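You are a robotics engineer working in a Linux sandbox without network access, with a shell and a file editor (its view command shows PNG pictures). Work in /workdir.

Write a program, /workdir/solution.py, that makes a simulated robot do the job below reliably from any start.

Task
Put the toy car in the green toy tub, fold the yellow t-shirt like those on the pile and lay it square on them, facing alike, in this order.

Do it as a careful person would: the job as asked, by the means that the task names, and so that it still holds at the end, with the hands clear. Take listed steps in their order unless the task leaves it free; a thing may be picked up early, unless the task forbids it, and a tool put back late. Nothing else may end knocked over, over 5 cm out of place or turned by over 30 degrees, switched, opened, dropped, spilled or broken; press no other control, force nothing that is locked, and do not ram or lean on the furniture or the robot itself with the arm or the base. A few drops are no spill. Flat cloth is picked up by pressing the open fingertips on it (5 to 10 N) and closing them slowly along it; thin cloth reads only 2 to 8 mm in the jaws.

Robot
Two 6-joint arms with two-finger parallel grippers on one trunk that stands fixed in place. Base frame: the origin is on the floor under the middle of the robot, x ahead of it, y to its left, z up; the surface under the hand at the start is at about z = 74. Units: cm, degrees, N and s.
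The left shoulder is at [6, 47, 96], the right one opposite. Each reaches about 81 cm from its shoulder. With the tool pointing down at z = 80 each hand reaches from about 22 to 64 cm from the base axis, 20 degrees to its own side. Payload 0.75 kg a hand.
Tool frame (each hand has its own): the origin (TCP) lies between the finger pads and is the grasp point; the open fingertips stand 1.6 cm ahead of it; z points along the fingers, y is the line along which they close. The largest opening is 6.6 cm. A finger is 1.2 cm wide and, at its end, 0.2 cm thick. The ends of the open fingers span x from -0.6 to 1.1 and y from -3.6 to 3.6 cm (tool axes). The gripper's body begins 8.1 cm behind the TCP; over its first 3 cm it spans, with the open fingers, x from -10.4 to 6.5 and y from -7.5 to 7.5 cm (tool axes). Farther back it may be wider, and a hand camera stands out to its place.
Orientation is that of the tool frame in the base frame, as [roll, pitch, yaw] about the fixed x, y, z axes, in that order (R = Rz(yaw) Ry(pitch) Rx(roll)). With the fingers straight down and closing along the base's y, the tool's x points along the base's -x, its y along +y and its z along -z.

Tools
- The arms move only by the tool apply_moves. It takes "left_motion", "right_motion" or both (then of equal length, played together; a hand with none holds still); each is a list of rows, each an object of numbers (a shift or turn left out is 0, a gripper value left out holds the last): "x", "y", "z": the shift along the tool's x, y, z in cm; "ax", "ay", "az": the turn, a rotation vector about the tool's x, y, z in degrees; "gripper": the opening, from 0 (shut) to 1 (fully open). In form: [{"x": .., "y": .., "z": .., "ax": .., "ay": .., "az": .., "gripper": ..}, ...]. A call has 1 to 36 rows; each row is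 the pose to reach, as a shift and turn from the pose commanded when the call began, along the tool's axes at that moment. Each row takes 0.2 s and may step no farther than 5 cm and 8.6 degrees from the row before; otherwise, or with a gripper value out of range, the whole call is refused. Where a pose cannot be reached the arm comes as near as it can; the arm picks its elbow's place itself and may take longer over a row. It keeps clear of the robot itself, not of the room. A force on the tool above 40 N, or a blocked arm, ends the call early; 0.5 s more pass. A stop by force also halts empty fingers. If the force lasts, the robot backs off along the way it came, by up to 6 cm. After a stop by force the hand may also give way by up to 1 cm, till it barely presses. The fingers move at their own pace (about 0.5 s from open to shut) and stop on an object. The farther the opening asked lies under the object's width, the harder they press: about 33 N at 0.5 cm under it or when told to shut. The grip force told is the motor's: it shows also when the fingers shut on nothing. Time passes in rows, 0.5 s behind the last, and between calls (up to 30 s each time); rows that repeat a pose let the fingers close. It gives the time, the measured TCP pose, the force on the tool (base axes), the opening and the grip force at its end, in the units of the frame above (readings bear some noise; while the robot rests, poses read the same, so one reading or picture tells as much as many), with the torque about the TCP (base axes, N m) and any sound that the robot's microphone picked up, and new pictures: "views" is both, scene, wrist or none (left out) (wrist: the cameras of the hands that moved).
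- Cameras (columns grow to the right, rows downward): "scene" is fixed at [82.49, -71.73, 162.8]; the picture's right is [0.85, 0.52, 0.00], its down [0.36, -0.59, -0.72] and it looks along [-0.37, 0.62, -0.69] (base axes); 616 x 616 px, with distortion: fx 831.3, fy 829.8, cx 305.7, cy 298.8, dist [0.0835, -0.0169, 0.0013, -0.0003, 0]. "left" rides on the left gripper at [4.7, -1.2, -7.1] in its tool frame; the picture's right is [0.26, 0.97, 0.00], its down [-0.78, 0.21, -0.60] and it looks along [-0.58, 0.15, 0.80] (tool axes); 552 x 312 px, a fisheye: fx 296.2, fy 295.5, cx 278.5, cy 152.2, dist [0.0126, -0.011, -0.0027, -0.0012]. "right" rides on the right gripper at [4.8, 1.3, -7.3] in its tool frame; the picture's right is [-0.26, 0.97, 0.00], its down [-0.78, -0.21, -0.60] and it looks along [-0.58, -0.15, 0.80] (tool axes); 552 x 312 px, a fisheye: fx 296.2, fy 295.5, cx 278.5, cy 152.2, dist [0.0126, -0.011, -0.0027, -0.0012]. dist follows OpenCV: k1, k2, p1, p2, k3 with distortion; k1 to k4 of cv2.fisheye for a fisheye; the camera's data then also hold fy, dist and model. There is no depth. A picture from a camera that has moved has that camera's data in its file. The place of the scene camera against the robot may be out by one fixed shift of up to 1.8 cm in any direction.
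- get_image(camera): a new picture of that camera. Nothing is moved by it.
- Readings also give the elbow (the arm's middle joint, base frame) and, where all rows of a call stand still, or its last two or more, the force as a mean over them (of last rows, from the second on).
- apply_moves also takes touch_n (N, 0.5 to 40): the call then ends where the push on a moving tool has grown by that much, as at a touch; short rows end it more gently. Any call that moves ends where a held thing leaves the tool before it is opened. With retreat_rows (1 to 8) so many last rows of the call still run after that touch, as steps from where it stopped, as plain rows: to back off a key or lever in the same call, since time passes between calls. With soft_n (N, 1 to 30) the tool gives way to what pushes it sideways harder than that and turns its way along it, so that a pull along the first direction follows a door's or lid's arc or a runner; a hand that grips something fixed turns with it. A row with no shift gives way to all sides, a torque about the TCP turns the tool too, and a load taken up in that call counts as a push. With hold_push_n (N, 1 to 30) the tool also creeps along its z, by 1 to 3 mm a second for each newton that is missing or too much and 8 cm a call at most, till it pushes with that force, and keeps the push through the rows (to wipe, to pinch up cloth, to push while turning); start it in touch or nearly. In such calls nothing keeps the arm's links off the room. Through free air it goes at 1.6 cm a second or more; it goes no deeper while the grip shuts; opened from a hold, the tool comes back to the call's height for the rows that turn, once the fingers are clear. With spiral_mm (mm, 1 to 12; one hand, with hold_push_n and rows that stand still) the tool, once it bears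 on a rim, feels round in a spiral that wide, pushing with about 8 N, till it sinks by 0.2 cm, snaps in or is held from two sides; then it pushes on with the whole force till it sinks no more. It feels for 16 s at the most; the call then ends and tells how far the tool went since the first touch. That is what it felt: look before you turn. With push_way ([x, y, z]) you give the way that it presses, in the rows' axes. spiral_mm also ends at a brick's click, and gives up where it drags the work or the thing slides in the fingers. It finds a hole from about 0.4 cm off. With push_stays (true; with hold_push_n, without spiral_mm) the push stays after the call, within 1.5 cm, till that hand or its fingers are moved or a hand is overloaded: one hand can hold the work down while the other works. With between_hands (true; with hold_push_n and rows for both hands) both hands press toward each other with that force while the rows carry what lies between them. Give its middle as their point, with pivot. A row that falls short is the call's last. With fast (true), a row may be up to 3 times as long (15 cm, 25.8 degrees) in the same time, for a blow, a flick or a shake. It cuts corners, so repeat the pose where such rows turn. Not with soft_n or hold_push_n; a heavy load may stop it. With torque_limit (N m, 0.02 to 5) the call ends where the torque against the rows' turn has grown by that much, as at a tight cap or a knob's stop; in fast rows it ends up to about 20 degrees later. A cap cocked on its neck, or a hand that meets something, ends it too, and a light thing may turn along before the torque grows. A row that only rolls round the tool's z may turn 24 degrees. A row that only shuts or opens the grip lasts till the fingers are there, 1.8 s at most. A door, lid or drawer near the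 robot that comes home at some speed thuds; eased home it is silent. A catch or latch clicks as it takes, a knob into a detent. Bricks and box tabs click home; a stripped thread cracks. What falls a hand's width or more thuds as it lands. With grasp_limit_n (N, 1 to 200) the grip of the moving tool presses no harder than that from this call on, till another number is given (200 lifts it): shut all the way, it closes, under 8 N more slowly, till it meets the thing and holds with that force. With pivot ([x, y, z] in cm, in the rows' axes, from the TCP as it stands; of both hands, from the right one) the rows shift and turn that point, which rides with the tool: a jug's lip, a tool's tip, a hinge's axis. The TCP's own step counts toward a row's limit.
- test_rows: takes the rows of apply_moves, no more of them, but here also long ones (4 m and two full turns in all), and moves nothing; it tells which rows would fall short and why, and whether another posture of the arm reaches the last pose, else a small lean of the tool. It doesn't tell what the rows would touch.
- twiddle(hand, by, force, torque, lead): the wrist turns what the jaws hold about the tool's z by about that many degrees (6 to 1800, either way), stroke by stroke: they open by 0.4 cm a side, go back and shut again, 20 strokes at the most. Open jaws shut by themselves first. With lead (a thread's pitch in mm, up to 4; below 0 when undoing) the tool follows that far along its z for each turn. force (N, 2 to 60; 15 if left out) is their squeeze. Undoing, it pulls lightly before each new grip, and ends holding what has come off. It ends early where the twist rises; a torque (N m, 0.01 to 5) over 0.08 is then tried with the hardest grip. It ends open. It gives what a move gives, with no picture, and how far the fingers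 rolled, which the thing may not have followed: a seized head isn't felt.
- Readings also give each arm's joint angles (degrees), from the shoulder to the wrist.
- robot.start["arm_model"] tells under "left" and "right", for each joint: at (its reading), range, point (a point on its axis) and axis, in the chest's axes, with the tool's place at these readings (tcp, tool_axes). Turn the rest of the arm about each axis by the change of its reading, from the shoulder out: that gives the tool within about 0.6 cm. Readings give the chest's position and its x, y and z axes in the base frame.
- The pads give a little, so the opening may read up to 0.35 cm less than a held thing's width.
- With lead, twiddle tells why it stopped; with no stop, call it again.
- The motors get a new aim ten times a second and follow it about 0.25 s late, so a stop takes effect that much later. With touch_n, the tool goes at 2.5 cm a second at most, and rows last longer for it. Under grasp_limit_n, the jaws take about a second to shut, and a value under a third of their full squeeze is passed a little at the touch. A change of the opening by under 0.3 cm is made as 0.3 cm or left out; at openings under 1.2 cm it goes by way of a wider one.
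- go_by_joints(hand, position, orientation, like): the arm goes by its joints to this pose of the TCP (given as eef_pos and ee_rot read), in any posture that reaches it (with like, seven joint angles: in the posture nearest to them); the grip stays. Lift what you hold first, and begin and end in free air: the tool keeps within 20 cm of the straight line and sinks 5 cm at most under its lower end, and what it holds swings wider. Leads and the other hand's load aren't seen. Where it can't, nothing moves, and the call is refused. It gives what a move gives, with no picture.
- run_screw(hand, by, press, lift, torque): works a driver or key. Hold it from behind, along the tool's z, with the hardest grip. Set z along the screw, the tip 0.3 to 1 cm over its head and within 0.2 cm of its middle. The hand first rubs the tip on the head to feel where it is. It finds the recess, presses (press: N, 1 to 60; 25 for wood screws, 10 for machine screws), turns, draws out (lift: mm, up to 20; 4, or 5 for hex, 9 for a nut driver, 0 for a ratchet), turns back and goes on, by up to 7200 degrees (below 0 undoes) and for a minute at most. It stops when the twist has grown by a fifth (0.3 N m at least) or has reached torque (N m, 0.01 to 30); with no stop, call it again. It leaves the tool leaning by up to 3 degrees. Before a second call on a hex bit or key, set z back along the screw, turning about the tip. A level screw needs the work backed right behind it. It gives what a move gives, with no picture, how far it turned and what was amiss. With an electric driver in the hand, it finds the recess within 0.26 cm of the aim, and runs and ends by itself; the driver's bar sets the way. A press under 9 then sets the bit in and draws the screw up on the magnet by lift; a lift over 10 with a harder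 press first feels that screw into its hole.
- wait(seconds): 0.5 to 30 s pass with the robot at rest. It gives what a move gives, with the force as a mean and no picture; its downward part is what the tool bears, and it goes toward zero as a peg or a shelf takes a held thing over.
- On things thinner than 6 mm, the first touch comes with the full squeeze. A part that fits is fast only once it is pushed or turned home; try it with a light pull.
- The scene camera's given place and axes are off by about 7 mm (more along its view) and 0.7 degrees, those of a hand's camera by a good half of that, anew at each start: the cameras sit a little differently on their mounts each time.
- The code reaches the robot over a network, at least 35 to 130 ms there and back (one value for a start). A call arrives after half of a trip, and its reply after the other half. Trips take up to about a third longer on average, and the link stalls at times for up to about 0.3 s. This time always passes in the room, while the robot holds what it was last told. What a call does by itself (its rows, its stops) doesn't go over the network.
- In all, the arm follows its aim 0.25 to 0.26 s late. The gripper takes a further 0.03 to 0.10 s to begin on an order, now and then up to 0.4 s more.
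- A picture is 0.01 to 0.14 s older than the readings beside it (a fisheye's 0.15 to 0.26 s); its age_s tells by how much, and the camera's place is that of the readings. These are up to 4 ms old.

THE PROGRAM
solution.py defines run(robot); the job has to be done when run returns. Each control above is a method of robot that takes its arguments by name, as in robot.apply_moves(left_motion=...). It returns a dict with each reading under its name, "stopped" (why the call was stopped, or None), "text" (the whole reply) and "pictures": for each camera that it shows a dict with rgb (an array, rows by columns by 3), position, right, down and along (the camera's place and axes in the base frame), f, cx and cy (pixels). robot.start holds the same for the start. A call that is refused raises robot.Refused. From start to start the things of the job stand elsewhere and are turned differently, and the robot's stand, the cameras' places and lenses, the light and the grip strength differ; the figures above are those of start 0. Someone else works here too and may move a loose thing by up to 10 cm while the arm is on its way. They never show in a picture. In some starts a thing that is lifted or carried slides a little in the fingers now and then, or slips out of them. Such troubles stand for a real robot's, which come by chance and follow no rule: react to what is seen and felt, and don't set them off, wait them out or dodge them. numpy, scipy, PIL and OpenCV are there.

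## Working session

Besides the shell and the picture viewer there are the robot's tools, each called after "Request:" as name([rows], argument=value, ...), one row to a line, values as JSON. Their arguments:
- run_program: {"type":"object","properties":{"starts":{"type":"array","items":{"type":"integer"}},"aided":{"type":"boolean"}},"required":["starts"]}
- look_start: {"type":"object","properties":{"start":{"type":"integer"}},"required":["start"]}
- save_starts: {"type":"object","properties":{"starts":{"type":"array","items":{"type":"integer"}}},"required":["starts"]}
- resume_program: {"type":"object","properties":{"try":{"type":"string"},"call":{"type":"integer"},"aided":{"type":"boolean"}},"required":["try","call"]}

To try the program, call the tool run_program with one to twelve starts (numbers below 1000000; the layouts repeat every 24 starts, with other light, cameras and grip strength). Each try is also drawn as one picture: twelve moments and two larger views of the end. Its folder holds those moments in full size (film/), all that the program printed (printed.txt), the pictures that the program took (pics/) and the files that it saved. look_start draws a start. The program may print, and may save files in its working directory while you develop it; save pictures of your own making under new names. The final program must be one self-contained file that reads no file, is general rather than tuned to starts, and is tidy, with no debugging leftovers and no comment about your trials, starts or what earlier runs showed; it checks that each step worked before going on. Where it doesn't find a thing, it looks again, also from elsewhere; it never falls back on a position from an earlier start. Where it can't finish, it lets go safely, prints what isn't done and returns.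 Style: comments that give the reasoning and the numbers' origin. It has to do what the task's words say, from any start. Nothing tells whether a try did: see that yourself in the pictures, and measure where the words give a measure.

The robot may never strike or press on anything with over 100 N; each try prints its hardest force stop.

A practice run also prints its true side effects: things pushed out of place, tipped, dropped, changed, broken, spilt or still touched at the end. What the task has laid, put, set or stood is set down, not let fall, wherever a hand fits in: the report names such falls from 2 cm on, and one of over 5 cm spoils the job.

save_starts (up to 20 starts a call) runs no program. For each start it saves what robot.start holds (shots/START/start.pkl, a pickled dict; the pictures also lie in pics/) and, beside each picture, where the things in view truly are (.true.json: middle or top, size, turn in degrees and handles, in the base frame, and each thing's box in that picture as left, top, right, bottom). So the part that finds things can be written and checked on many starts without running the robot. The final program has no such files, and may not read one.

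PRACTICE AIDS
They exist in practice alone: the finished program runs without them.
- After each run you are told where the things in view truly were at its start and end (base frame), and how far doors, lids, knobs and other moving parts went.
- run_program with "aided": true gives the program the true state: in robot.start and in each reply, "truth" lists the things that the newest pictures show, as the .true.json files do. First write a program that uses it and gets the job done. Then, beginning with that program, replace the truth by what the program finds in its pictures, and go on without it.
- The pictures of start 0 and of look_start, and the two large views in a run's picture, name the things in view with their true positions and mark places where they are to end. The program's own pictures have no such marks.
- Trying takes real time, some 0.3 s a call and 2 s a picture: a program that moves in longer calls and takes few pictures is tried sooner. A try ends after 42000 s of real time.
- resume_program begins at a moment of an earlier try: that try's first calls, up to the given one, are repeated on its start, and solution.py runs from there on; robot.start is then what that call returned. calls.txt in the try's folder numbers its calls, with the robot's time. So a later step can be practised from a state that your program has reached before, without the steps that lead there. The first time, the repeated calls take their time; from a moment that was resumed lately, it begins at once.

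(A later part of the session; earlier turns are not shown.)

View /workdir/runs/004_start3/film.png

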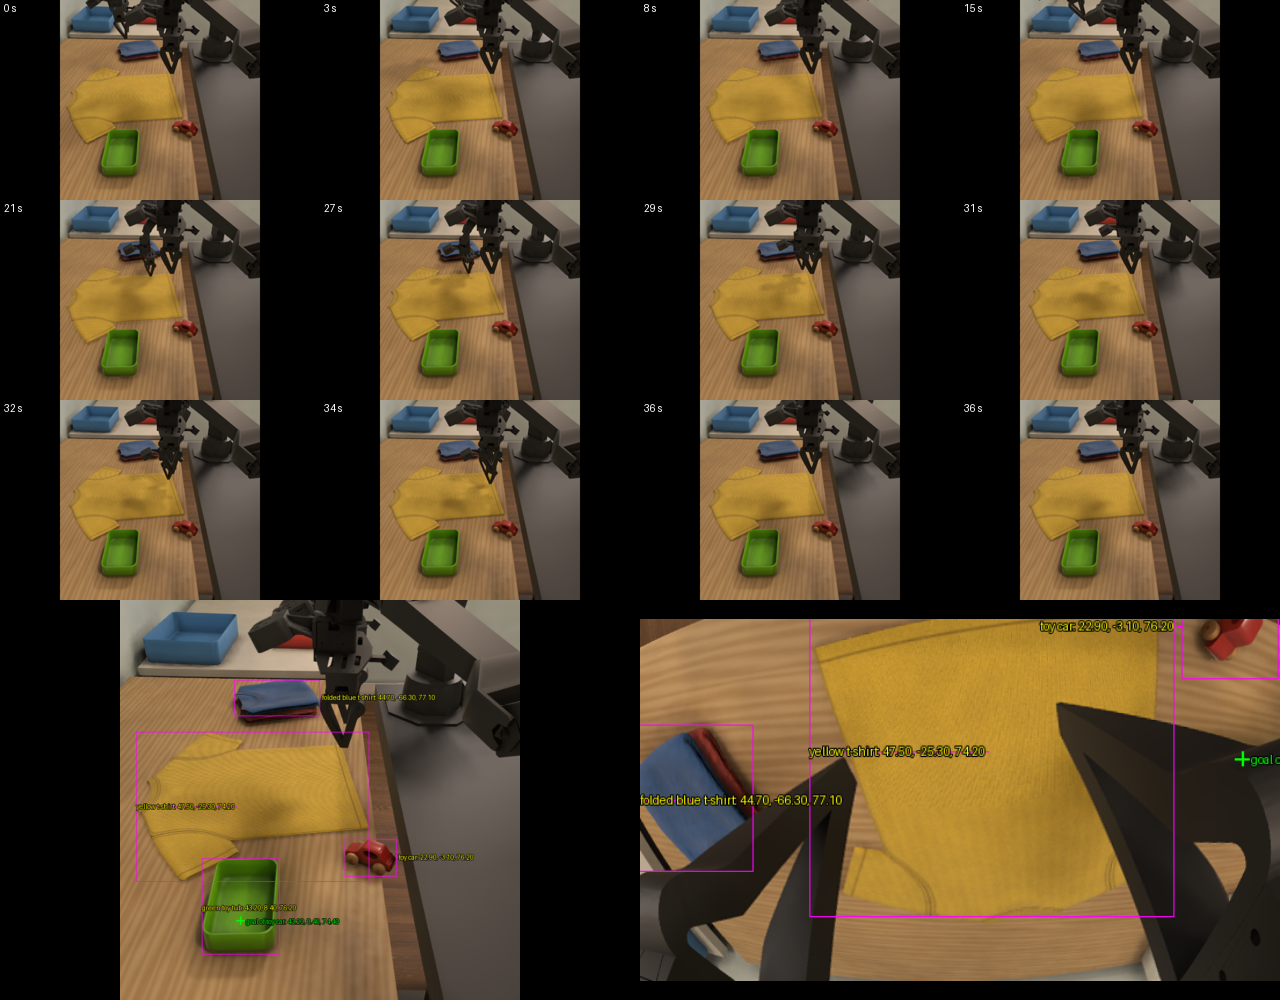

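```bash
cd /workdir; cat > dev/sheet.py <<'E'
import sys,cv2,numpy as np,os
def sheet(files,out,cols=3,w=552):
    ims=[]
    for f in files:
        im=cv2.imread(f); s=w/im.shape[1]; im=cv2.resize(im,None,fx=s,fy=s,interpolation=cv2.INTER_AREA if s<1 else cv2.INTER_CUBIC)
        cv2.putText(im,os.path.basename(f)[:-4],(4,16),0,.5,(255,255,255),2);cv2.putText(im,os.path.basename(f)[:-4],(4,16),0,.5,(0,0,255),1); ims.append(im)
    rows=[]
    for i in range(0,len(ims),cols):
        r=ims[i:i+cols]; h=max(a.shape[0] for a in r)
        r=[cv2.copyMakeBorder(a,0,h-a.shape[0],0,w-a.shape[1],0) for a in r]; r+=[np.zeros((h,w,3),np.uint8)]*(cols-len(r)); rows.append(np.hstack(r))
    cv2.imwrite(out,np.vstack(rows))
if __name__=='__main__': sheet(sys.argv[3:],'/workdir/dev/s.jpg',int(sys.argv[1]),int(sys.argv[2]))
E
cd runs/004_start3/pics; python3 /workdir/dev/sheet.py 2 800 00[1-9]_right.png 010_right.png; python3 -c "
import pickle
L=pickle.load(open('../log.pkl','rb'))
for i in (5,6,7): print(L[i]['rep']['text'][-700:],'\n')"
```

```text
8.2, -9.9]
right_moment: [0.34, -0.78, -0.02]
right_opening: 6.61
right_grasp_force: 0.0
right_joint angles: [25.2, 32.6, 0.0, 42.3, 5.1, 121.2, 14.9]
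right_elbow: [25.18, -38.01, 118.1]
right hand out of reach, approached as far as the arm can: row 11 (row 11: joint 5 at its end (1 is at the shoulder); short by 1.8 cm and 5.0 degrees)
right joints allow a turn about the tool's z of: [160.0, -190.0]
chest position: [0.01, 0.01, 96.0]
chest axes: [[1.0, 0.0, 0.0], [0.0, 1.0, 0.0], [0.0, 0.0, 1.0]]
stops so far: 1, the hardest at 40 N
stopped in row 12 (right hand): the force on the tool passed its limit at 40 N (the readings are from after the stop); the commanded pose is now the measured one 

, -0.69]
left_moment: [-0.03, -0.12, 0.04]
left_opening: 6.61
left_grasp_force: 0.1
left_joint angles: [63.0, 33.2, 0.0, 45.2, 0.1, 103.0, 62.7]
left_elbow: [15.72, 27.89, 117.81]
right_eef_pos: [61.71, -20.81, 84.59]
right_ee_rot: [178.7, 4.6, -167.7]
right_force: [-22.0, -10.7, 8.0]
right_mean force: [-20.79, -10.51, 5.02]
right_moment: [0.1, -0.11, 0.11]
right_opening: 6.61
right_grasp_force: 0.1
right_joint angles: [25.1, 67.7, 0.0, 17.3, 0.2, 90.3, 12.8]
right_elbow: [33.19, -34.3, 101.91]
right joints allow a turn about the tool's z of: [160.0, -180.0]
chest position: [0.01, 0.01, 96.0]
chest axes: [[1.0, 0.0, 0.0], [0.0, 1.0, 0.0], [0.0, 0.0, 1.0]]
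stops so far: 1, the hardest at 40 N 

0.75, -0.51]
left_moment: [-0.05, -0.06, 0.05]
left_opening: 6.61
left_grasp_force: 0.1
left_joint angles: [63.0, 33.2, 0.0, 45.1, 0.1, 103.0, 62.7]
left_elbow: [15.72, 27.89, 117.81]
right_eef_pos: [37.57, -43.32, 75.83]
right_ee_rot: [178.7, 3.2, -167.9]
right_force: [7.0, 2.6, -4.8]
right_mean force: [6.49, 1.73, -4.84]
right_moment: [-0.07, 0.09, -0.05]
right_opening: 6.61
right_grasp_force: 0.0
right_joint angles: [5.6, 20.6, 0.0, 130.3, 3.7, 26.1, -9.9]
right_elbow: [22.08, -45.41, 122.0]
right joints allow a turn about the tool's z of: [180.0, -160.0]
chest position: [0.01, 0.01, 96.0]
chest axes: [[1.0, 0.0, 0.0], [0.0, 1.0, 0.0], [0.0, 0.0, 1.0]]
stops so far: 1, the hardest at 40 N 
```

View /workdir/dev/s.jpg

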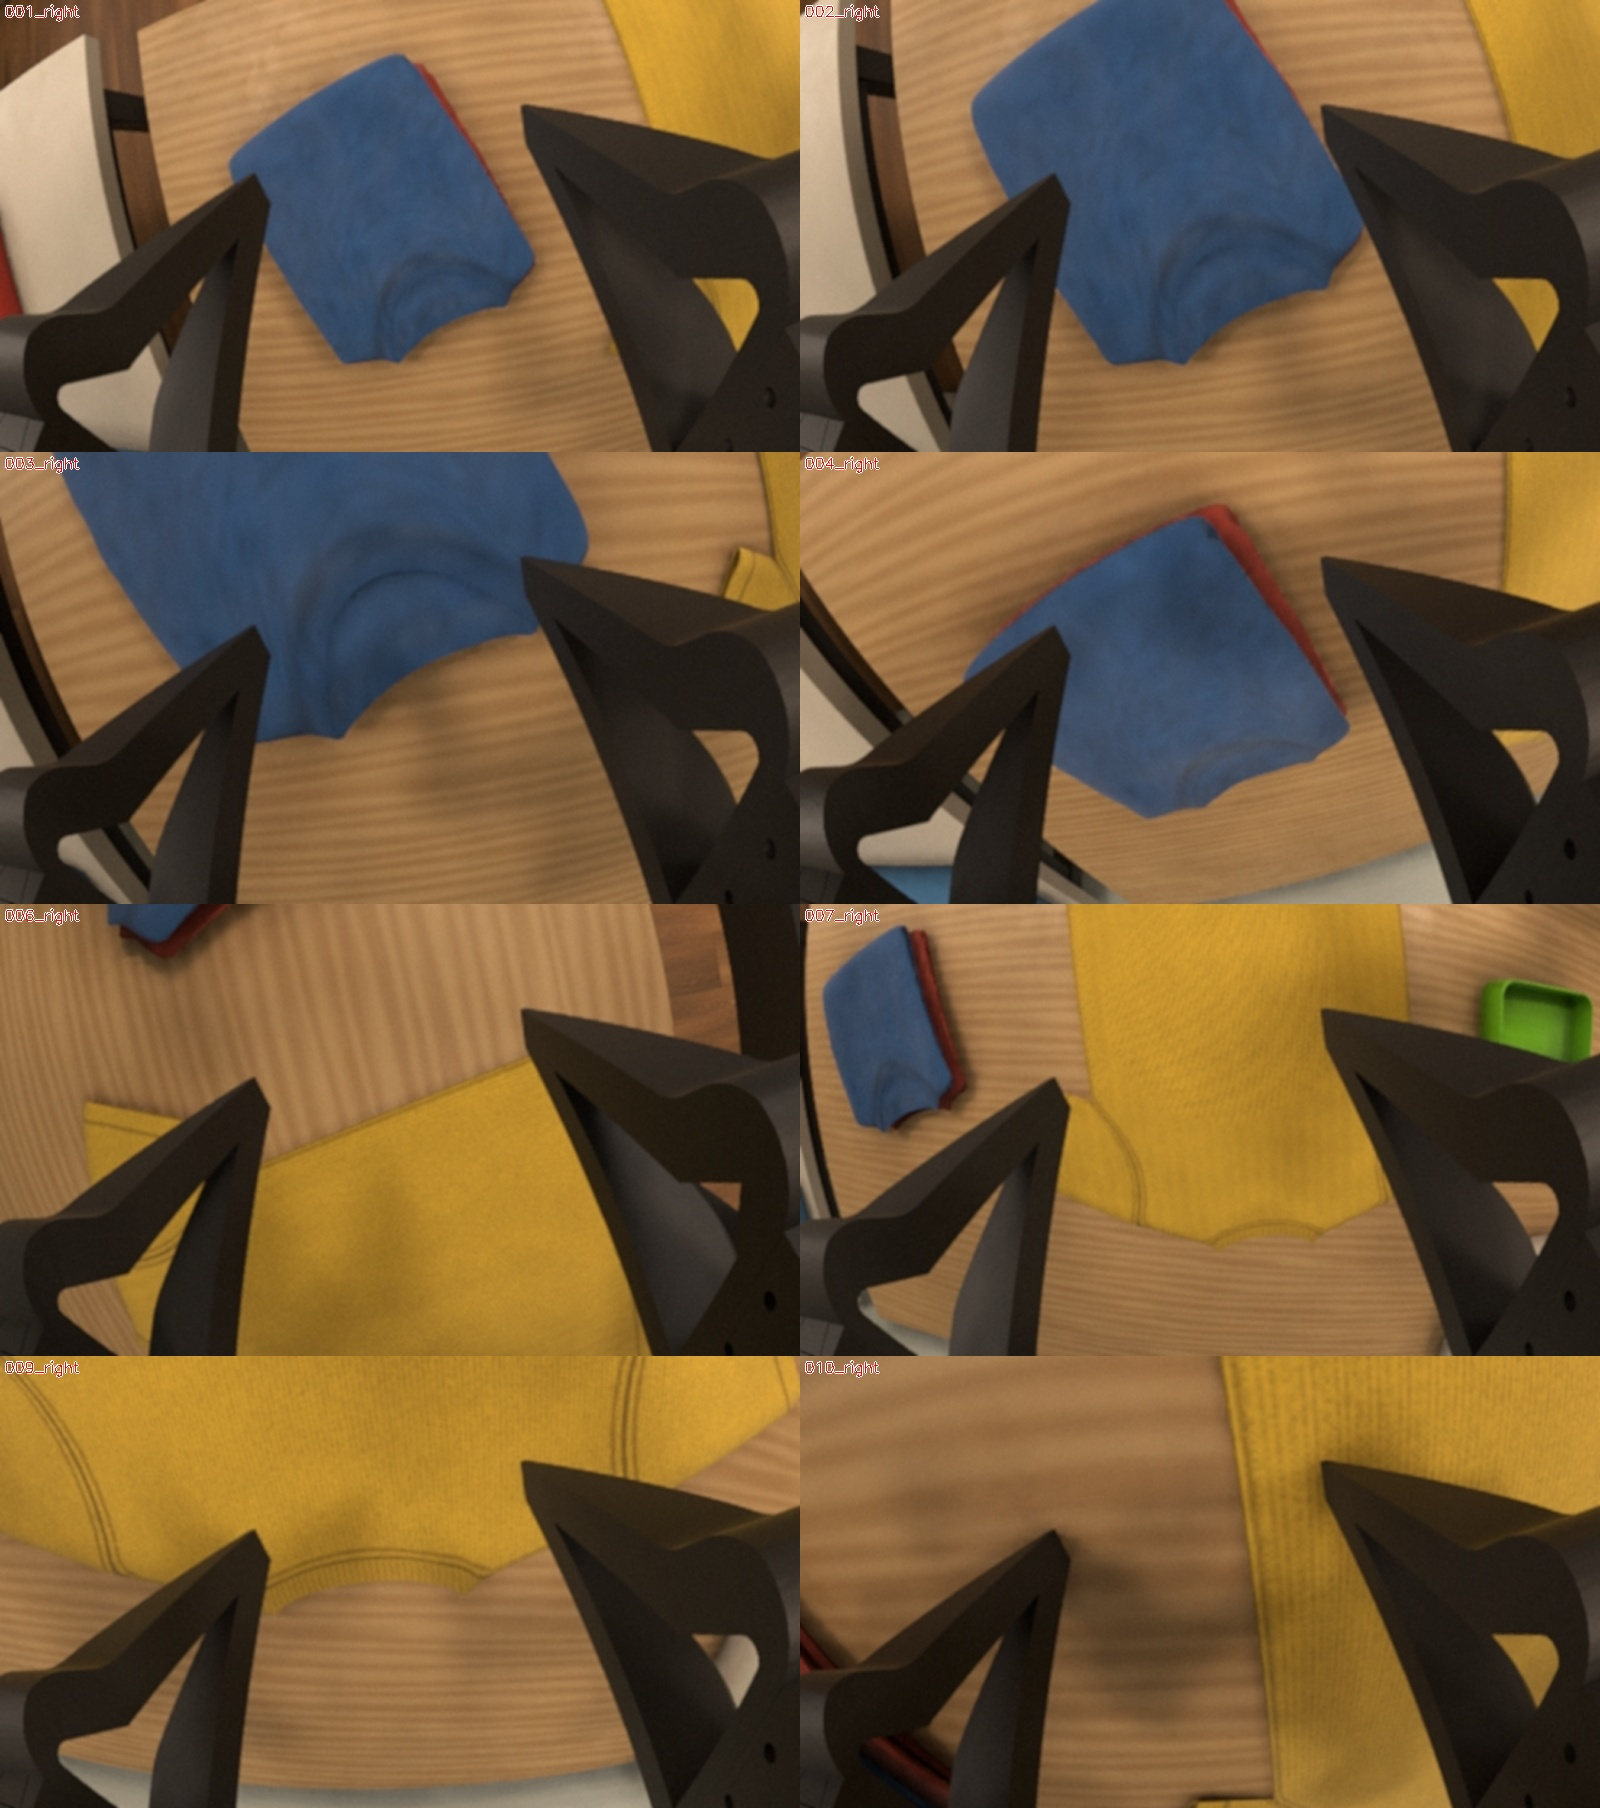

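```bash
cd /workdir
cat > dev/lib0.py <<'E'
import numpy as np, cv2, pickle, time
from scipy.spatial.transform import Rotation as Rot
def unit(v):
    v=np.asarray(v,float); return v/np.linalg.norm(v)
def rpy(a): return Rot.from_euler('xyz',a,degrees=True).as_matrix()
def rot(axis,deg): return Rot.from_rotvec(unit(axis)*np.radians(deg)).as_matrix()
DOWN=np.diag([-1.,1,-1]); UP=np.array([0,0,1.]); TZ=74.
def tool(yaw=0,lean=0,side=0):
    """yaw about the vertical; lean>0: fingers point toward azimuth yaw; side>0: toward yaw+90"""
    return rot([0,0,1],yaw)@rot([1,0,0],side)@rot([0,-1,0],lean)@DOWN
SH={'left':np.array([6,47,96.]),'right':np.array([6,-47,96.])}
def ik(h,p,R):
    W=np.asarray(p)-19.97*R[:,2]-SH[h]; d=np.linalg.norm(W); az=np.arctan2(W[1],W[0]); r=np.hypot(W[0],W[1])
    a,b=30.585,30.
    if d>a+b-.01: return dict(d=d,q=None)
    el=np.arctan2(W[2],r); ua=el+np.arccos((a*a+d*d-b*b)/(2*a*d)); fa=el-np.arccos((b*b+d*d-a*a)/(2*b*d))
    e=np.array([np.cos(az),np.sin(az),0]); f=np.cos(fa)*e+np.sin(fa)*UP; n=np.cross(UP,e); u=np.cross(f,n)
    z=R[:,2]; q6=np.degrees(np.arccos(np.clip(z@f,-1,1))); q5=np.degrees(np.arctan2(z@n,-z@u))
    ax=unit(np.cross(f,z)); q7=np.degrees(np.arctan2(np.cross(ax,R[:,1])@z,ax@R[:,1]))
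    return dict(d=d,q=np.array([np.degrees(az),90-np.degrees(ua),np.degrees(ua-fa)+11.2,q5,q6,q7]))
def ok(h,p,R):
    k=ik(h,p,R); q=k['q']
    return q is not None and k['d']<59.6 and 12<q[4]<120 and abs(q[3])<150 and abs(q[5])<170 and q[2]<170 and q[1]<68
def lean_for(h,p,yaw,pref=0):
    for l in sorted(np.arange(-45,46,1.),key=lambda l:abs(l-pref)):
        if ok(h,p,tool(yaw,l)): return l
    print('UNREACHABLE',p,yaw); return None
LOG=[]
class Bot:
    def __init__(s,robot):
        s.r=robot; s.last=robot.start; s.cmd={}; s.g={}
        for h in('left','right'): s.cmd[h]=s.pose(h)
        s.n=0; s.truth=None; s.take(robot.start)
    def take(s,r):
        if r.get('truth'): s.truth={t['name']:t for t in r['truth']}
    def pose(s,h): return np.array(s.last[h+'_eef_pos'],float),rpy(s.last[h+'_ee_rot'])
    def rows(s,h,path):
        p0,R0=s.cmd[h]; out=[]
        for p,R,g in path:
            d=R0.T@(p-p0); a=np.degrees(Rot.from_matrix(R0.T@R).as_rotvec())
            r=dict(x=d[0],y=d[1],z=d[2],ax=a[0],ay=a[1],az=a[2])
            if g is not None: r['gripper']=g
            out.append({k:float(v) for k,v in r.items()})
        return out
    def line(s,a,b,g=None,step=4.,turn=7.,n=None):
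        (p0,R0),(p1,R1)=a[:2],b[:2]; p1=np.asarray(p1,float)
        rv=Rot.from_matrix(R0.T@R1).as_rotvec()
        if n is None: n=int(max(1,np.ceil(np.linalg.norm(p1-p0)/step),np.ceil(np.degrees(np.linalg.norm(rv))/turn)))
        return [(p0+(p1-p0)*k/n,R0@Rot.from_rotvec(rv*k/n).as_matrix(),g) for k in range(1,n+1)]
    def play(s,paths,tag='',leak=.5,**kw):
        n=max(len(p) for p in paths.values())
        paths={h:p+[p[-1]]*(n-len(p)) for h,p in paths.items()}
        views=kw.pop('views',None)
        for h,p in paths.items():
            bad=[i for i,w in enumerate(p) if not ok(h,w[0],w[1])]
            if bad: print('  !! not ok',tag,bad,ik(h,*p[bad[-1]][:2]))
        for i in range(0,n,36):
            a={h+'_motion':s.rows(h,p[i:i+36]) for h,p in paths.items()}
            if views and i+36>=n: a['views']=views
            L=s.last=s.r.apply_moves(**a,**kw); s.n+=1; s.take(L)
            for h,p in paths.items():
                pc,Rc=p[i:i+36][-1][:2]; pm,Rm=s.pose(h)
                print(s.n,tag,h[0],'t',L['time'],'cmd',np.round(pc,1),'err',np.round(pm-pc,1),'F',L[h+'_force'],'op',L[h+'_opening'],L[h+'_grasp_force'],(L['stopped'] or '')[:90],'REACH' if 'out of reach' in L['text'] else '')
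                k=leak if i+36>=n else 0
                if L['stopped'] or 'out of reach' in L['text'] or 'hold_push_n' in kw: k=1
                s.cmd[h]=(pc+k*(pm-pc),Rc@Rot.from_rotvec(k*Rot.from_matrix(Rc.T@Rm).as_rotvec()).as_matrix())
            LOG.append(dict(tag=tag,cmd=dict(s.cmd),rep=s.last))
            if s.last['stopped']: break
        return s.last
    def via(s,h,pts,step=4.,turn=7.,g=None,hold=0,**kw):
        path=[]; a=s.cmd[h]
        for w in pts:
            R=a[1] if w[1] is None else w[1]
            path+=s.line(a,(w[0],R),w[2] if len(w)>2 else g,step,turn); a=path[-1]
        return s.play({h:path+[path[-1]]*hold},**kw)
    def go(s,h,p,R=None,**kw): return s.via(h,[(p,R)],**kw)
    def grip(s,h,gs,**kw):
        c=s.cmd[h]; return s.play({h:[(c[0],c[1],float(g)) for g in gs]},leak=0,**kw)
    def pic(s,c,tag=''):
        r=s.r.get_image(camera=c); s.n+=1; s.take(r)
        LOG.append(dict(tag=tag,cmd=dict(s.cmd),rep=r,last=s.last)); return r
    def tcp(s,tip,R): return np.asarray(tip,float)-1.6*R[:,2]
    def pinch(s,h,xy,yaw,lean=None,g=.6,F=7,z=TZ+.4,views='both'):
        tip=np.array([xy[0],xy[1],z])
        if lean is None: lean=lean_for(h,tip+[0,0,1],yaw)
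        R=tool(yaw,lean); p=s.tcp(tip,R)
        s.via(h,[(p+[0,0,5],R),(p+[0,0,1.2],R)],g=g,tag='above',hold=1)
        s.go(h,p+[0,0,.3],R,step=.5,tag='down')
        way=[float(v) for v in s.cmd[h][1].T@[0,0,-1]]
        s.grip(h,[g]*5+list(np.linspace(g,0,10))+[0]*2,hold_push_n=F,push_way=way,tag='pinch',views=views)
        return lean
    def shirt(s):
        t=s.truth.get('yellow t-shirt'); print('   TRUTH',{k:v for k,v in t.items() if k not in('name','box')}); return t
def frame(t):
    c=np.array(t['own_corners'])[:,:2]; o=(c[0]+c[1])/2; u=unit(np.array(t['neck'][:2])-o); v=np.array([-u[1],u[0]])
    return (lambda a,b,z=TZ: np.array([*(o+a*u+b*v),z])), np.degrees(np.arctan2(u[1],u[0]))
def save():
    pickle.dump(LOG,open('log.pkl','wb'))
E
cat > dev/e2.py <<'E'
def arc(a,b,hgt,n=12):
    return [a+(b-a)*(1-np.cos(t))/2+UP*hgt*np.sin(t) for t in np.linspace(0,np.pi,n+1)[1:]]
def run(robot):
    b=Bot(robot); h='right'; t0=time.time()
    b.go('left',[30,25,100],tool(0))
    S,yaw=frame(b.shirt())
    # right hem corner, closing along the side edge
    b.pinch(h,S(3,-15.5),yaw+90,lean=0)
    p=b.cmd[h][0]; q=S(3,-3.4,77.)
    A=arc(p,q,5.5)
    b.via(h,[(w,None) for w in A[:6]],step=1.5,tag='arc1',views='both',leak=0); b.shirt()
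    b.via(h,[(w,None) for w in A[6:]],step=1.5,tag='arc2',views='both',leak=0); b.shirt()
    b.grip(h,[.2,.4,.6,.6],tag='open')
    b.go(h,q+[0,0,12],tag='up',views='both'); b.shirt()
    b.go(h,S(10,-10,100),tool(0,-10),tag='look',views='both'); t=b.shirt()
    tip=np.array(t['own_corners'][3]); 
    g=tip+(S(0,0)-S(3,-3))
    b.pinch(h,g,yaw+90,lean=0)
    p=b.cmd[h][0]; q=S(31.5,3.4,77.)
    A=arc(p,q,10.5)
    b.via(h,[(w,None) for w in A[:6]],step=2,tag='arc1',views='both',leak=0); b.shirt()
    b.via(h,[(w,None) for w in A[6:]],step=2,tag='arc2',views='both',leak=0); b.shirt()
    b.grip(h,[.2,.4,.6,.6],tag='open')
    b.go(h,q+[0,0,12],tag='up',views='both'); b.shirt()
    b.go(h,S(10,-10,100),tool(0,-10),g=1,tag='look',views='both'); t=b.shirt()
    print('real',time.time()-t0)
    save()
E
cat dev/lib0.py dev/e2.py > solution.py
python3 - <<'E'
exec(open('dev/lib0.py').read())
L=pickle.load(open('runs/004_start3/log.pkl','rb'))
for l in L[:8]:
    r=l['rep']; print(r['right_joint angles'], np.round(ik('right',r['right_eef_pos'],rpy(r['right_ee_rot']))['q'],1))
r=L[0]['rep']; print(r['left_joint angles'], np.round(ik('left',r['left_eef_pos'],rpy(r['left_ee_rot']))['q'],1))
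E
```

```text
[-20.8, 23.6, 0.0, 72.1, -9.1, 108.6, -21.8] [-20.8  34.8  72.2  -9.  108.5 -21.8]
[-19.5, 35.2, 0.0, 68.4, -8.2, 101.4, -19.6] [-19.6  46.3  68.4  -8.2 101.3 -19.6]
[-19.6, 37.0, 0.0, 75.1, -3.3, 77.9, -19.0] [-19.6  48.3  75.1  -3.4  77.8 -19. ]
[-38.8, -4.4, 0.0, 132.5, 8.7, 45.6, -44.6] [-38.8   6.9 132.5   8.8  45.7 -44.6]
[14.6, 7.1, 0.0, 115.2, -21.2, 65.6, -65.0] [ 14.5  18.4 115.1 -21.1  65.6 -65.1]
[25.2, 32.6, 0.0, 42.3, 5.1, 121.2, 14.9] [ 25.3  43.9  42.2   5.1 121.1  15. ]
[25.1, 67.7, 0.0, 17.3, 0.2, 90.3, 12.8] [25.1 78.9 17.4  0.3 90.2 12.8]
[5.6, 20.6, 0.0, 130.3, 3.7, 26.1, -9.9] [  5.6  31.8 130.3   3.8  26.1  -9.9]
[63.0, 33.2, 0.0, 45.1, 0.1, 103.0, 62.7] [-63.   44.3  45.2  -0.  102.9 -62.7]
```

```bash
cd /workdir; sed -i 's/and q\[1\]<68/and q[1]<79/' dev/lib0.py; cat dev/lib0.py dev/e2.py > solution.py
```

```text
(no output)
```

Request:
run_program(starts=[22], aided=true)

```text
start 22: the program ran to its end; ended at 48 s after 17 calls; force stops 0; side effects: none; picture: runs/005_start22/film.png
truly, at the start (base frame, cm): toy car middle [35.0, 0.7, 76.2], turned -21.0 degrees; toy tub top [57.2, 11.8, 74.4], turned -91.0 degrees; yellow t-shirt middle [53.1, -23.9, 74.2], its own corners (two of the hem, then the upper outer ends) [[32.2, -43.3, 74.2], [28.1, -10.2, 74.2], [61.4, 2.5, 74.3], [67.6, -47.6, 74.3]], the middle of its top edge [73.2, -21.5, 74.2], 100% lying open; green toy tub middle [57.2, 11.8, 76.2], turned -91.0 degrees; folded blue t-shirt middle [49.7, -69.2, 77.1], turned -77.0 degrees
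truly, at the end (base frame, cm): toy car middle [35.0, 0.7, 76.2], turned -21.0 degrees; toy tub top [57.2, 11.8, 74.4], turned -91.0 degrees; yellow t-shirt middle [51.2, -19.7, 74.5], its own corners (two of the hem, then the upper outer ends) [[28.9, -21.0, 75.4], [27.5, -9.3, 74.2], [61.9, 0.9, 74.2], [60.6, -22.7, 77.2]], the middle of its top edge [71.1, -24.0, 74.2], 70% lying open; green toy tub middle [57.2, 11.8, 76.2], turned -91.0 degrees; folded blue t-shirt middle [49.7, -69.2, 77.1], turned -77.0 degrees; folded red t-shirt middle [50.7, -67.9, 75.0], turned -79.0 degrees
 74.2], [60.5, 2.0, 74.3]], 'top_z': 76.7, 'own_corners': [[29.5, -31.6, 75.5], [27.5, -9.3, 74.2], [61.6, 1.3, 74.2], [59.8, -47.0, 74.2]], 'lies_open': 0.91, 'neck': [71.7, -23.5, 74.2]}
10 above r t 28.6 cmd [ 56.5 -44.4  77.2] err [-0.1  0.1  0. ] F [-8.1, -0.2, 2.6] op 3.96 0.0  
11 down r t 29.6 cmd [ 56.5 -44.4  76.3] err [0.1 0.1 0.2] F [-3.4, 0.6, 1.9] op 3.96 0.0  
12 pinch r t 35.5 cmd [ 56.5 -44.3  76.4] err [ 0.8  0.1 -0.6] F [-2.6, -0.3, 10.4] op 0.32 33.0  
13 arc1 r t 38.5 cmd [ 59.2 -31.9  86.9] err [-0.7 -0.2 -1.4] F [-15.1, -5.1, -0.6] op 0.32 33.3  
   TRUTH {'centre': [51.1, -22.1, 75.4], 'corners': [[27.5, -9.3, 74.2], [29.0, -32.9, 74.5], [72.5, -29.6, 74.2], [61.9, 0.9, 74.2]], 'top_z': 85.0, 'own_corners': [[29.6, -31.6, 75.7], [27.5, -9.3, 74.2], [61.9, 0.9, 74.2], [58.6, -34.9, 82.8]], 'lies_open': 0.76, 'neck': [71.1, -24.1, 74.2]}
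  !! not ok arc2 [6, 7, 8, 9, 10, 11] {'d': np.float64(60.897056641093634), 'q': None}
14 arc2 r t 41.1 cmd [ 61.  -19.6  77. ] err [-0.7 -1.3  1.8] F [6.6, 1.9, 2.3] op 0.32 32.5  REACH
   TRUTH {'centre': [51.3, -19.7, 74.7], 'corners': [[27.5, -9.3, 74.2], [28.8, -30.6, 74.5], [72.7, -29.3, 74.2], [61.9, 0.9, 74.2]], 'top_z': 78.9, 'own_corners': [[28.9, -21.0, 75.4], [27.5, -9.3, 74.2], [61.9, 0.9, 74.2], [60.8, -23.0, 76.5]], 'lies_open': 0.69, 'neck': [71.1, -24.0, 74.2]}
  !! not ok open [0, 1, 2, 3] {'d': np.float64(60.302545517423525), 'q': array([ 25.72535038,  81.84788893,  22.27002209,  -0.15969072,
        86.92534547, -71.06647692])}
15 open r t 43.6 cmd [ 60.3 -20.9  78.8] err [0.1 0.1 0. ] F [8.9, 4.4, -0.6] op 3.92 0.0  
  !! not ok up [0, 1, 2] {'d': np.float64(62.77100731494944), 'q': None}
16 up r t 44.6 cmd [ 61.  -19.6  89. ] err [-1.  -1.4 -9. ] F [-5.1, -4.3, -2.7] op 3.92 0.0  REACH
   TRUTH {'centre': [51.2, -19.7, 74.5], 'corners': [[27.5, -9.3, 74.2], [28.8, -30.6, 74.3], [72.7, -29.3, 74.2], [61.9, 0.9, 74.2]], 'top_z': 79.1, 'own_corners': [[28.9, -21.0, 75.4], [27.5, -9.3, 74.2], [61.9, 0.9, 74.2], [60.6, -22.7, 77.2]], 'lies_open': 0.7, 'neck': [71.1, -24.0, 74.2]}
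17 look r t 48.0 cmd [ 41.3 -35.5 100. ] err [-0.1  0.3  0.3] F [10.5, 3.4, 0.6] op 6.6 0.1  
   TRUTH {'centre': [51.2, -19.7, 74.5], 'corners': [[27.5, -9.3, 74.2], [28.8, -30.6, 74.3], [72.7, -29.3, 74.2], [61.9, 0.9, 74.2]], 'top_z': 79.1, 'own_corners': [[28.9, -21.0, 75.4], [27.5, -9.3, 74.2], [61.9, 0.9, 74.2], [60.6, -22.7, 77.2]], 'lies_open': 0.7, 'neck': [71.1, -24.0, 74.2]}
real 307.5276155471802
```

```bash
cd /workdir/runs/005_start22; head -20 printed.txt | cut -c1-330; cd pics; python3 /workdir/dev/sheet.py 4 450 $(ls *_scene.png | tail -n +2) $(ls *_right.png | tail -n +2)
```

```text
1  l t 1.8 cmd [ 30.  25. 100.] err [-0.1 -0.2 -0.1] F [5.2, -6.1, 1.0] op 6.6 0.0  
   TRUTH {'centre': [53.1, -23.9, 74.2], 'corners': [[28.1, -10.2, 74.2], [32.2, -43.3, 74.2], [67.6, -47.6, 74.3], [61.4, 2.5, 74.3]], 'top_z': 74.8, 'own_corners': [[32.2, -43.3, 74.2], [28.1, -10.2, 74.2], [61.4, 2.5, 74.3], [67.6, -47.6, 74.3]], 'lies_open': 1.0, 'neck': [73.2, -21.5, 74.2]}
2 above r t 5.6 cmd [ 35.  -41.8  77.2] err [0.6 0.5 0.4] F [1.3, 0.9, 2.8] op 4.0 0.1  
3 down r t 6.7 cmd [ 35.  -41.8  76.3] err [0.2 0.2 0.2] F [1.8, 1.5, 3.6] op 4.0 0.1  
4 pinch r t 12.5 cmd [ 35.1 -41.7  76.4] err [ 0.3  0.1 -0.5] F [-0.2, 0.6, 9.2] op 0.28 32.6  
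5 arc1 r t 15.5 cmd [ 34.5 -35.7  82. ] err [-0.8 -0.6 -1. ] F [-0.7, -0.4, -6.1] op 0.28 32.5  
   TRUTH {'centre': [51.5, -24.1, 74.5], 'corners': [[27.5, -9.7, 74.2], [32.4, -37.4, 77.5], [68.8, -38.8, 74.2], [60.5, 2.0, 74.3]], 'top_z': 80.1, 'own_corners': [[32.4, -37.4, 77.5], [27.5, -9.7, 74.2], [61.6, 1.3, 74.2], [62.8, -48.6, 74.3]], 'lies_open': 0.98, 'neck': [71.8, -23.4, 74.2]}
6 arc2 r t 17.7 cmd [ 33.5 -29.8  77. ] err [-0.6 -0.5 -0.4] F [-5.4, -3.5, 3.5] op 0.28 33.3  
   TRUTH {'centre': [51.1, -23.3, 74.4], 'corners': [[27.5, -9.6, 74.2], [29.5, -32.8, 74.7], [73.2, -29.0, 74.2], [60.5, 2.0, 74.3]], 'top_z': 76.9, 'own_corners': [[31.4, -31.6, 75.0], [27.5, -9.6, 74.2], [61.6, 1.3, 74.2], [59.8, -47.1, 74.3]], 'lies_open': 0.9, 'neck': [71.7, -23.5, 74.2]}
7 open r t 20.2 cmd [ 33.5 -29.8  77. ] err [-0.5 -0.5 -0.5] F [-1.8, 0.0, 0.5] op 3.92 0.1  
8 up r t 21.4 cmd [ 33.5 -29.8  89. ] err [-0.6 -0.5 -1.1] F [-0.9, -0.5, -5.3] op 3.96 0.0  
   TRUTH {'centre': [51.0, -23.3, 74.4], 'corners': [[27.5, -9.3, 74.2], [29.0, -32.9, 74.5], [73.2, -29.0, 74.2], [60.5, 2.0, 74.3]], 'top_z': 76.7, 'own_corners': [[29.5, -31.6, 75.5], [27.5, -9.3, 74.2], [61.6, 1.3, 74.2], [59.8, -47.0, 74.2]], 'lies_open': 0.91, 'neck': [71.7, -23.5, 74.2]}
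9 look r t 24.8 cmd [ 41.3 -35.5 100. ] err [-0.2 -0.  -0.1] F [-8.9, -2.0, -2.6] op 3.96 0.2  
   TRUTH {'centre': [51.0, -23.3, 74.4], 'corners': [[27.5, -9.3, 74.2], [29.0, -32.9, 74.5], [73.2, -29.0, 74.2], [60.5, 2.0, 74.3]], 'top_z': 76.7, 'own_corners': [[29.5, -31.6, 75.5], [27.5, -9.3, 74.2], [61.6, 1.3, 74.2], [59.8, -47.0, 74.2]], 'lies_open': 0.91, 'neck': [71.7, -23.5, 74.2]}
10 above r t 28.6 cmd [ 56.5 -44.4  77.2] err [-0.1  0.1  0. ] F [-8.1, -0.2, 2.6] op 3.96 0.0  
11 down r t 29.6 cmd [ 56.5 -44.4  76.3] err [0.1 0.1 0.2] F [-3.4, 0.6, 1.9] op 3.96 0.0  
12 pinch r t 35.5 cmd [ 56.5 -44.3  76.4] err [ 0.8  0.1 -0.6] F [-2.6, -0.3, 10.4] op 0.32 33.0  
13 arc1 r t 38.5 cmd [ 59.2 -31.9  86.9] err [-0.7 -0.2 -1.4] F [-15.1, -5.1, -0.6] op 0.32 33.3  
   TRUTH {'centre': [51.1, -22.1, 75.4], 'corners': [[27.5, -9.3, 74.2], [29.0, -32.9, 74.5], [72.5, -29.6, 74.2], [61.9, 0.9, 74.2]], 'top_z': 85.0, 'own_corners': [[29.6, -31.6, 75.7], [27.5, -9.3, 74.2], [61.9, 0.9, 74.2], [58.6, -34.9, 82.8]], 'lies_open': 0.76, 'neck': [71.1, -24.1, 74.2]}
  !! not ok arc2 [6, 7, 8, 9, 10, 11] {'d': np.float64(60.897056641093634), 'q': None}
```

View /workdir/dev/s.jpg

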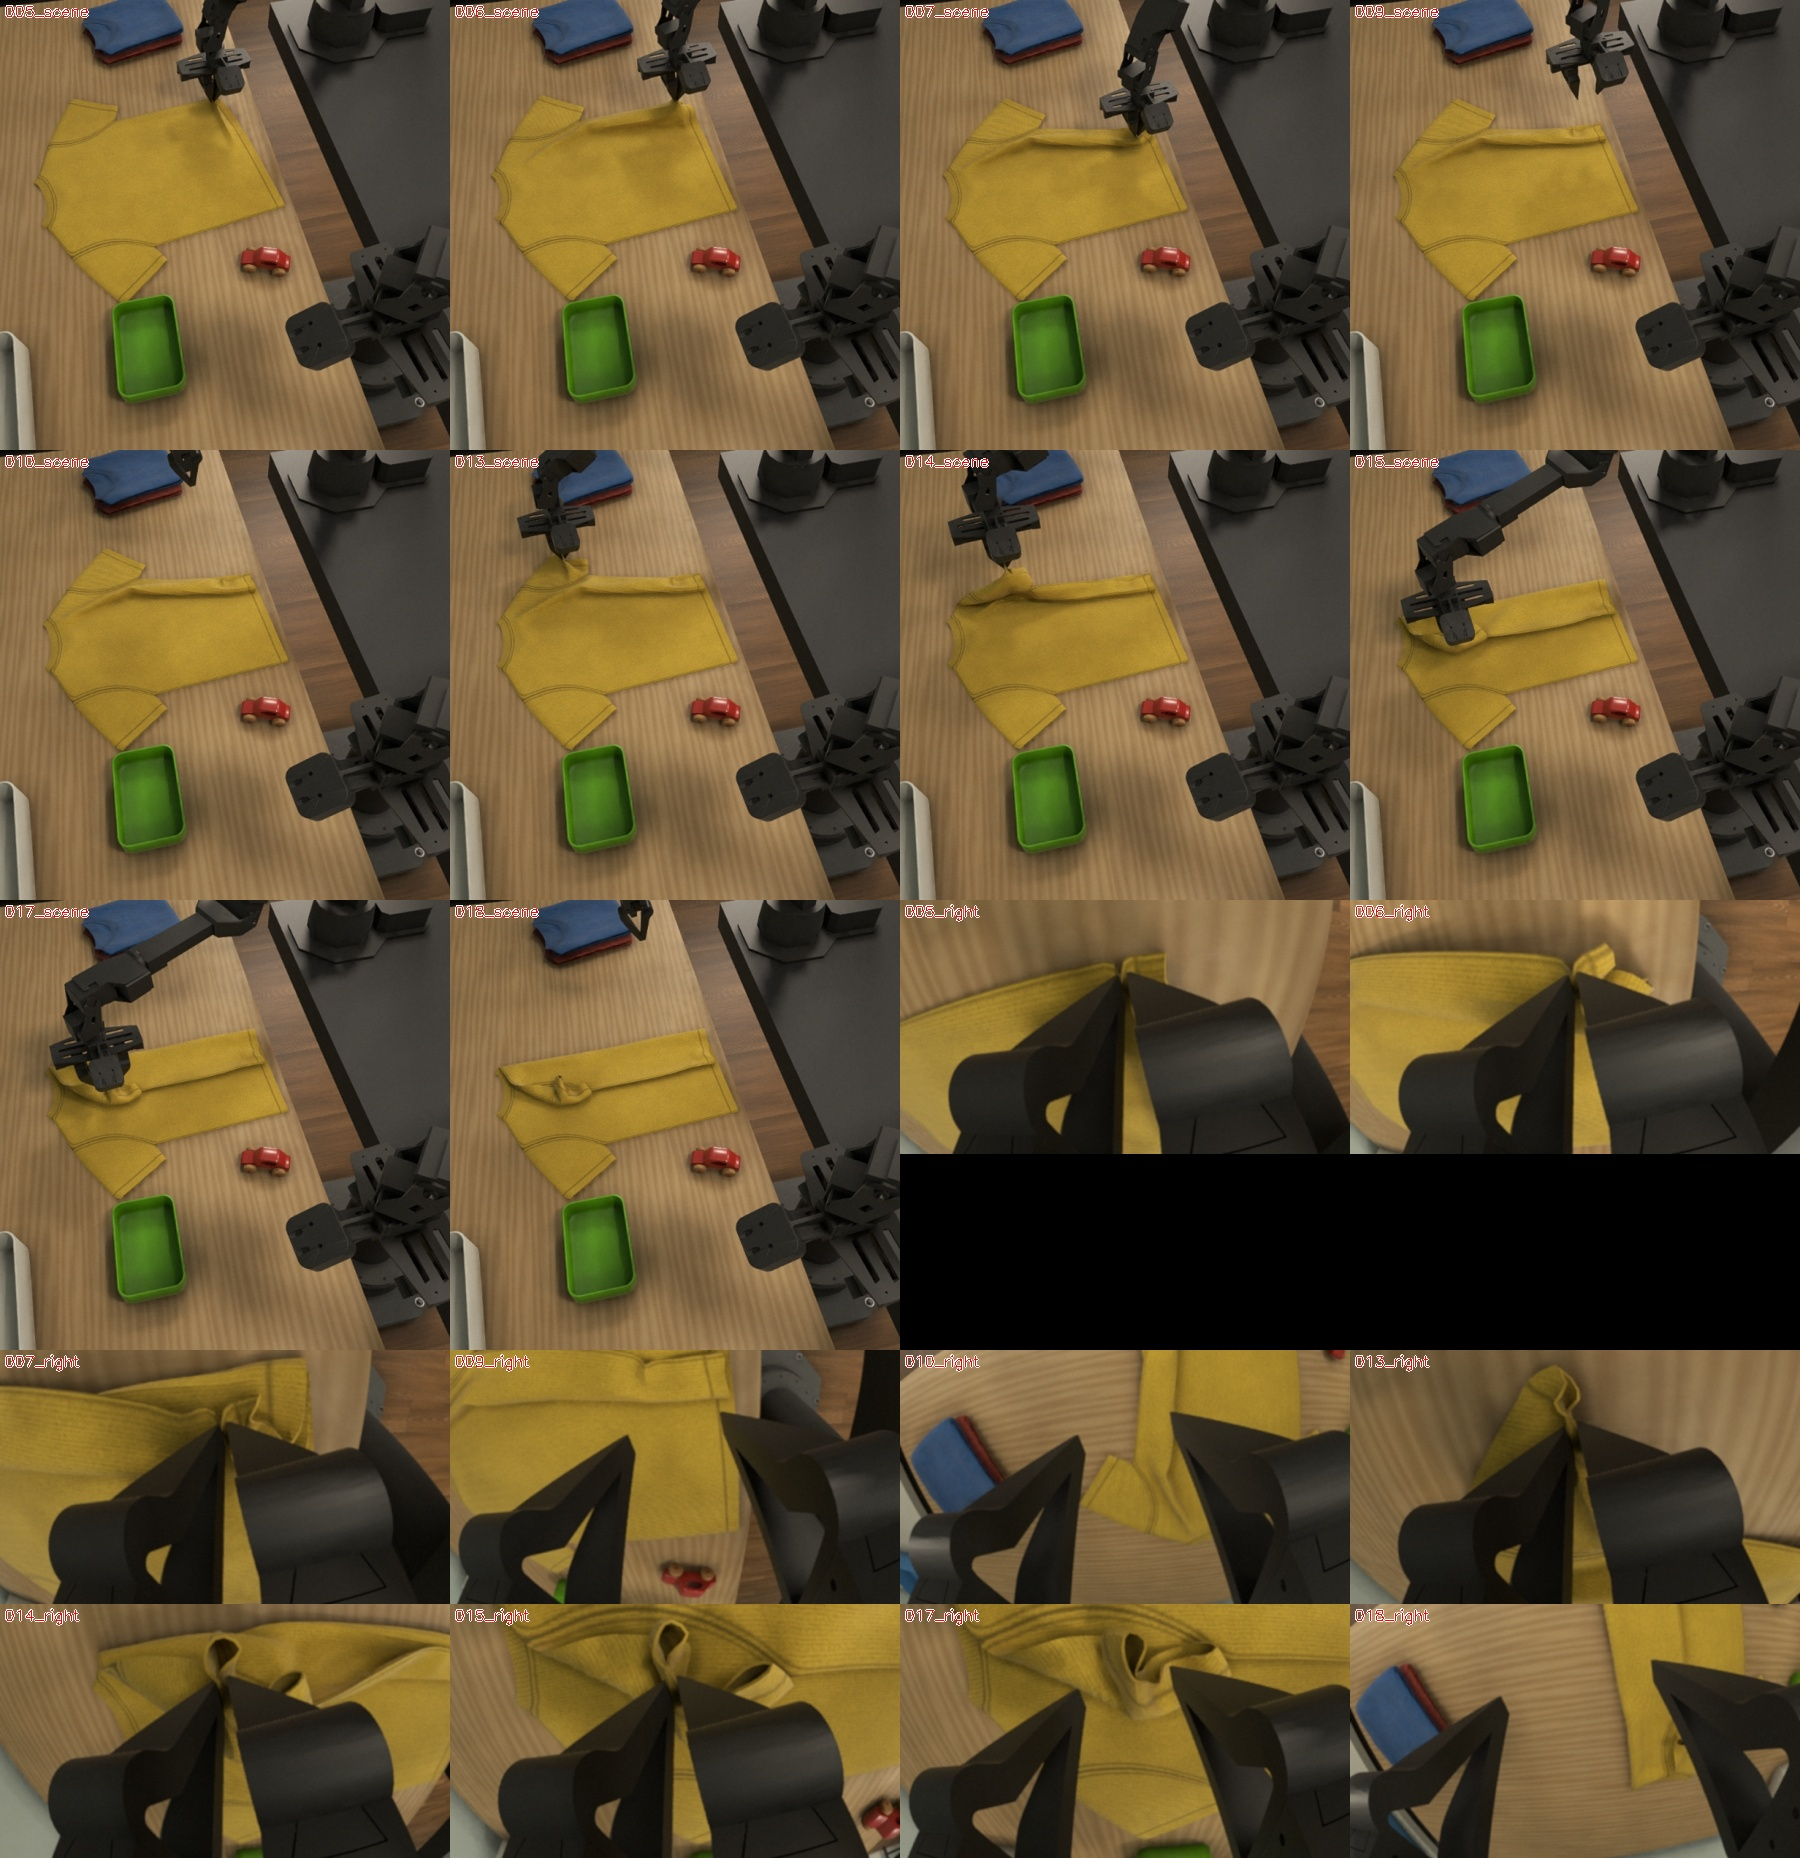

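```bash
cd /workdir
which gcc g++ cc clang; python3 -c "import numba" ; cat > dev/cam.py <<'E'
def project(c,P):
    P=np.asarray(P,float); d=P-c['position']; X=d@c['right'];Y=d@c['down'];Z=d@c['along']; k=c['dist']
    if c['model']=='fisheye':
        r=np.hypot(X,Y); t=np.arctan2(r,Z); t2=t*t; s=t*(1+t2*(k[0]+t2*(k[1]+t2*(k[2]+t2*k[3]))))/np.maximum(r,1e-9)
        x,y=X*s,Y*s; bad=t>1.25
    else:
        Zs=np.maximum(Z,1e-3); x,y=X/Zs,Y/Zs; r2=x*x+y*y; bad=(Z<1)|(r2>1); s=1+r2*(k[0]+r2*(k[1]+r2*k[4]))
        x,y=x*s+2*k[2]*x*y+k[3]*(r2+2*x*x), y*s+k[2]*(r2+2*y*y)+2*k[3]*x*y
    uv=np.stack([c['f']*x+c['cx'],c['fy']*y+c['cy']],-1); uv[bad]=-1e4
    return uv
def rectify(c,o,u,v,a0,a1,b0,b1,res=.1,z=74.3):
    A,B=np.meshgrid(np.arange(a1,a0,-res),np.arange(b1,b0,-res),indexing='ij')
    P=np.dstack([o[0]+A*u[0]+B*v[0],o[1]+A*u[1]+B*v[1],np.full(A.shape,z)])
    uv=project(c,P).astype(np.float32)
    return cv2.remap(c['rgb'],uv[...,0],uv[...,1],cv2.INTER_CUBIC)
E
python3 - <<'E'
import json
exec(open('dev/lib0.py').read()); exec(open('dev/cam.py').read())
out=[]
for s in (22,4,25):
    c=pickle.load(open(f'shots/{s}/start.pkl','rb'))['pictures']['scene']
    t=[t for t in json.load(open(f'shots/{s}/pics/000_scene.true.json'))['things'] if 'yellow' in t['name']][0]
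    S,yaw=frame(t); o=S(0,0); u=S(1,0)-o; v=S(0,1)-o
    im=rectify(c,o,u,v,-10,50,-30,30)
    for g in range(0,600,50):
        im[g,::4]=0; im[::4,g]=0
    out.append(im)
cv2.imwrite('dev/s.jpg',np.hstack(out)[...,::-1])
E
```

```text
which: no gcc in (/usr/local/sbin:/usr/local/bin:/usr/sbin:/usr/bin:/sbin:/bin)
which: no g++ in (/usr/local/sbin:/usr/local/bin:/usr/sbin:/usr/bin:/sbin:/bin)
which: no cc in (/usr/local/sbin:/usr/local/bin:/usr/sbin:/usr/bin:/sbin:/bin)
which: no clang in (/usr/local/sbin:/usr/local/bin:/usr/sbin:/usr/bin:/sbin:/bin)
Traceback (most recent call last):
  File "<string>", line 1, in <module>
    import numba
ModuleNotFoundError: No module named 'numba'
```

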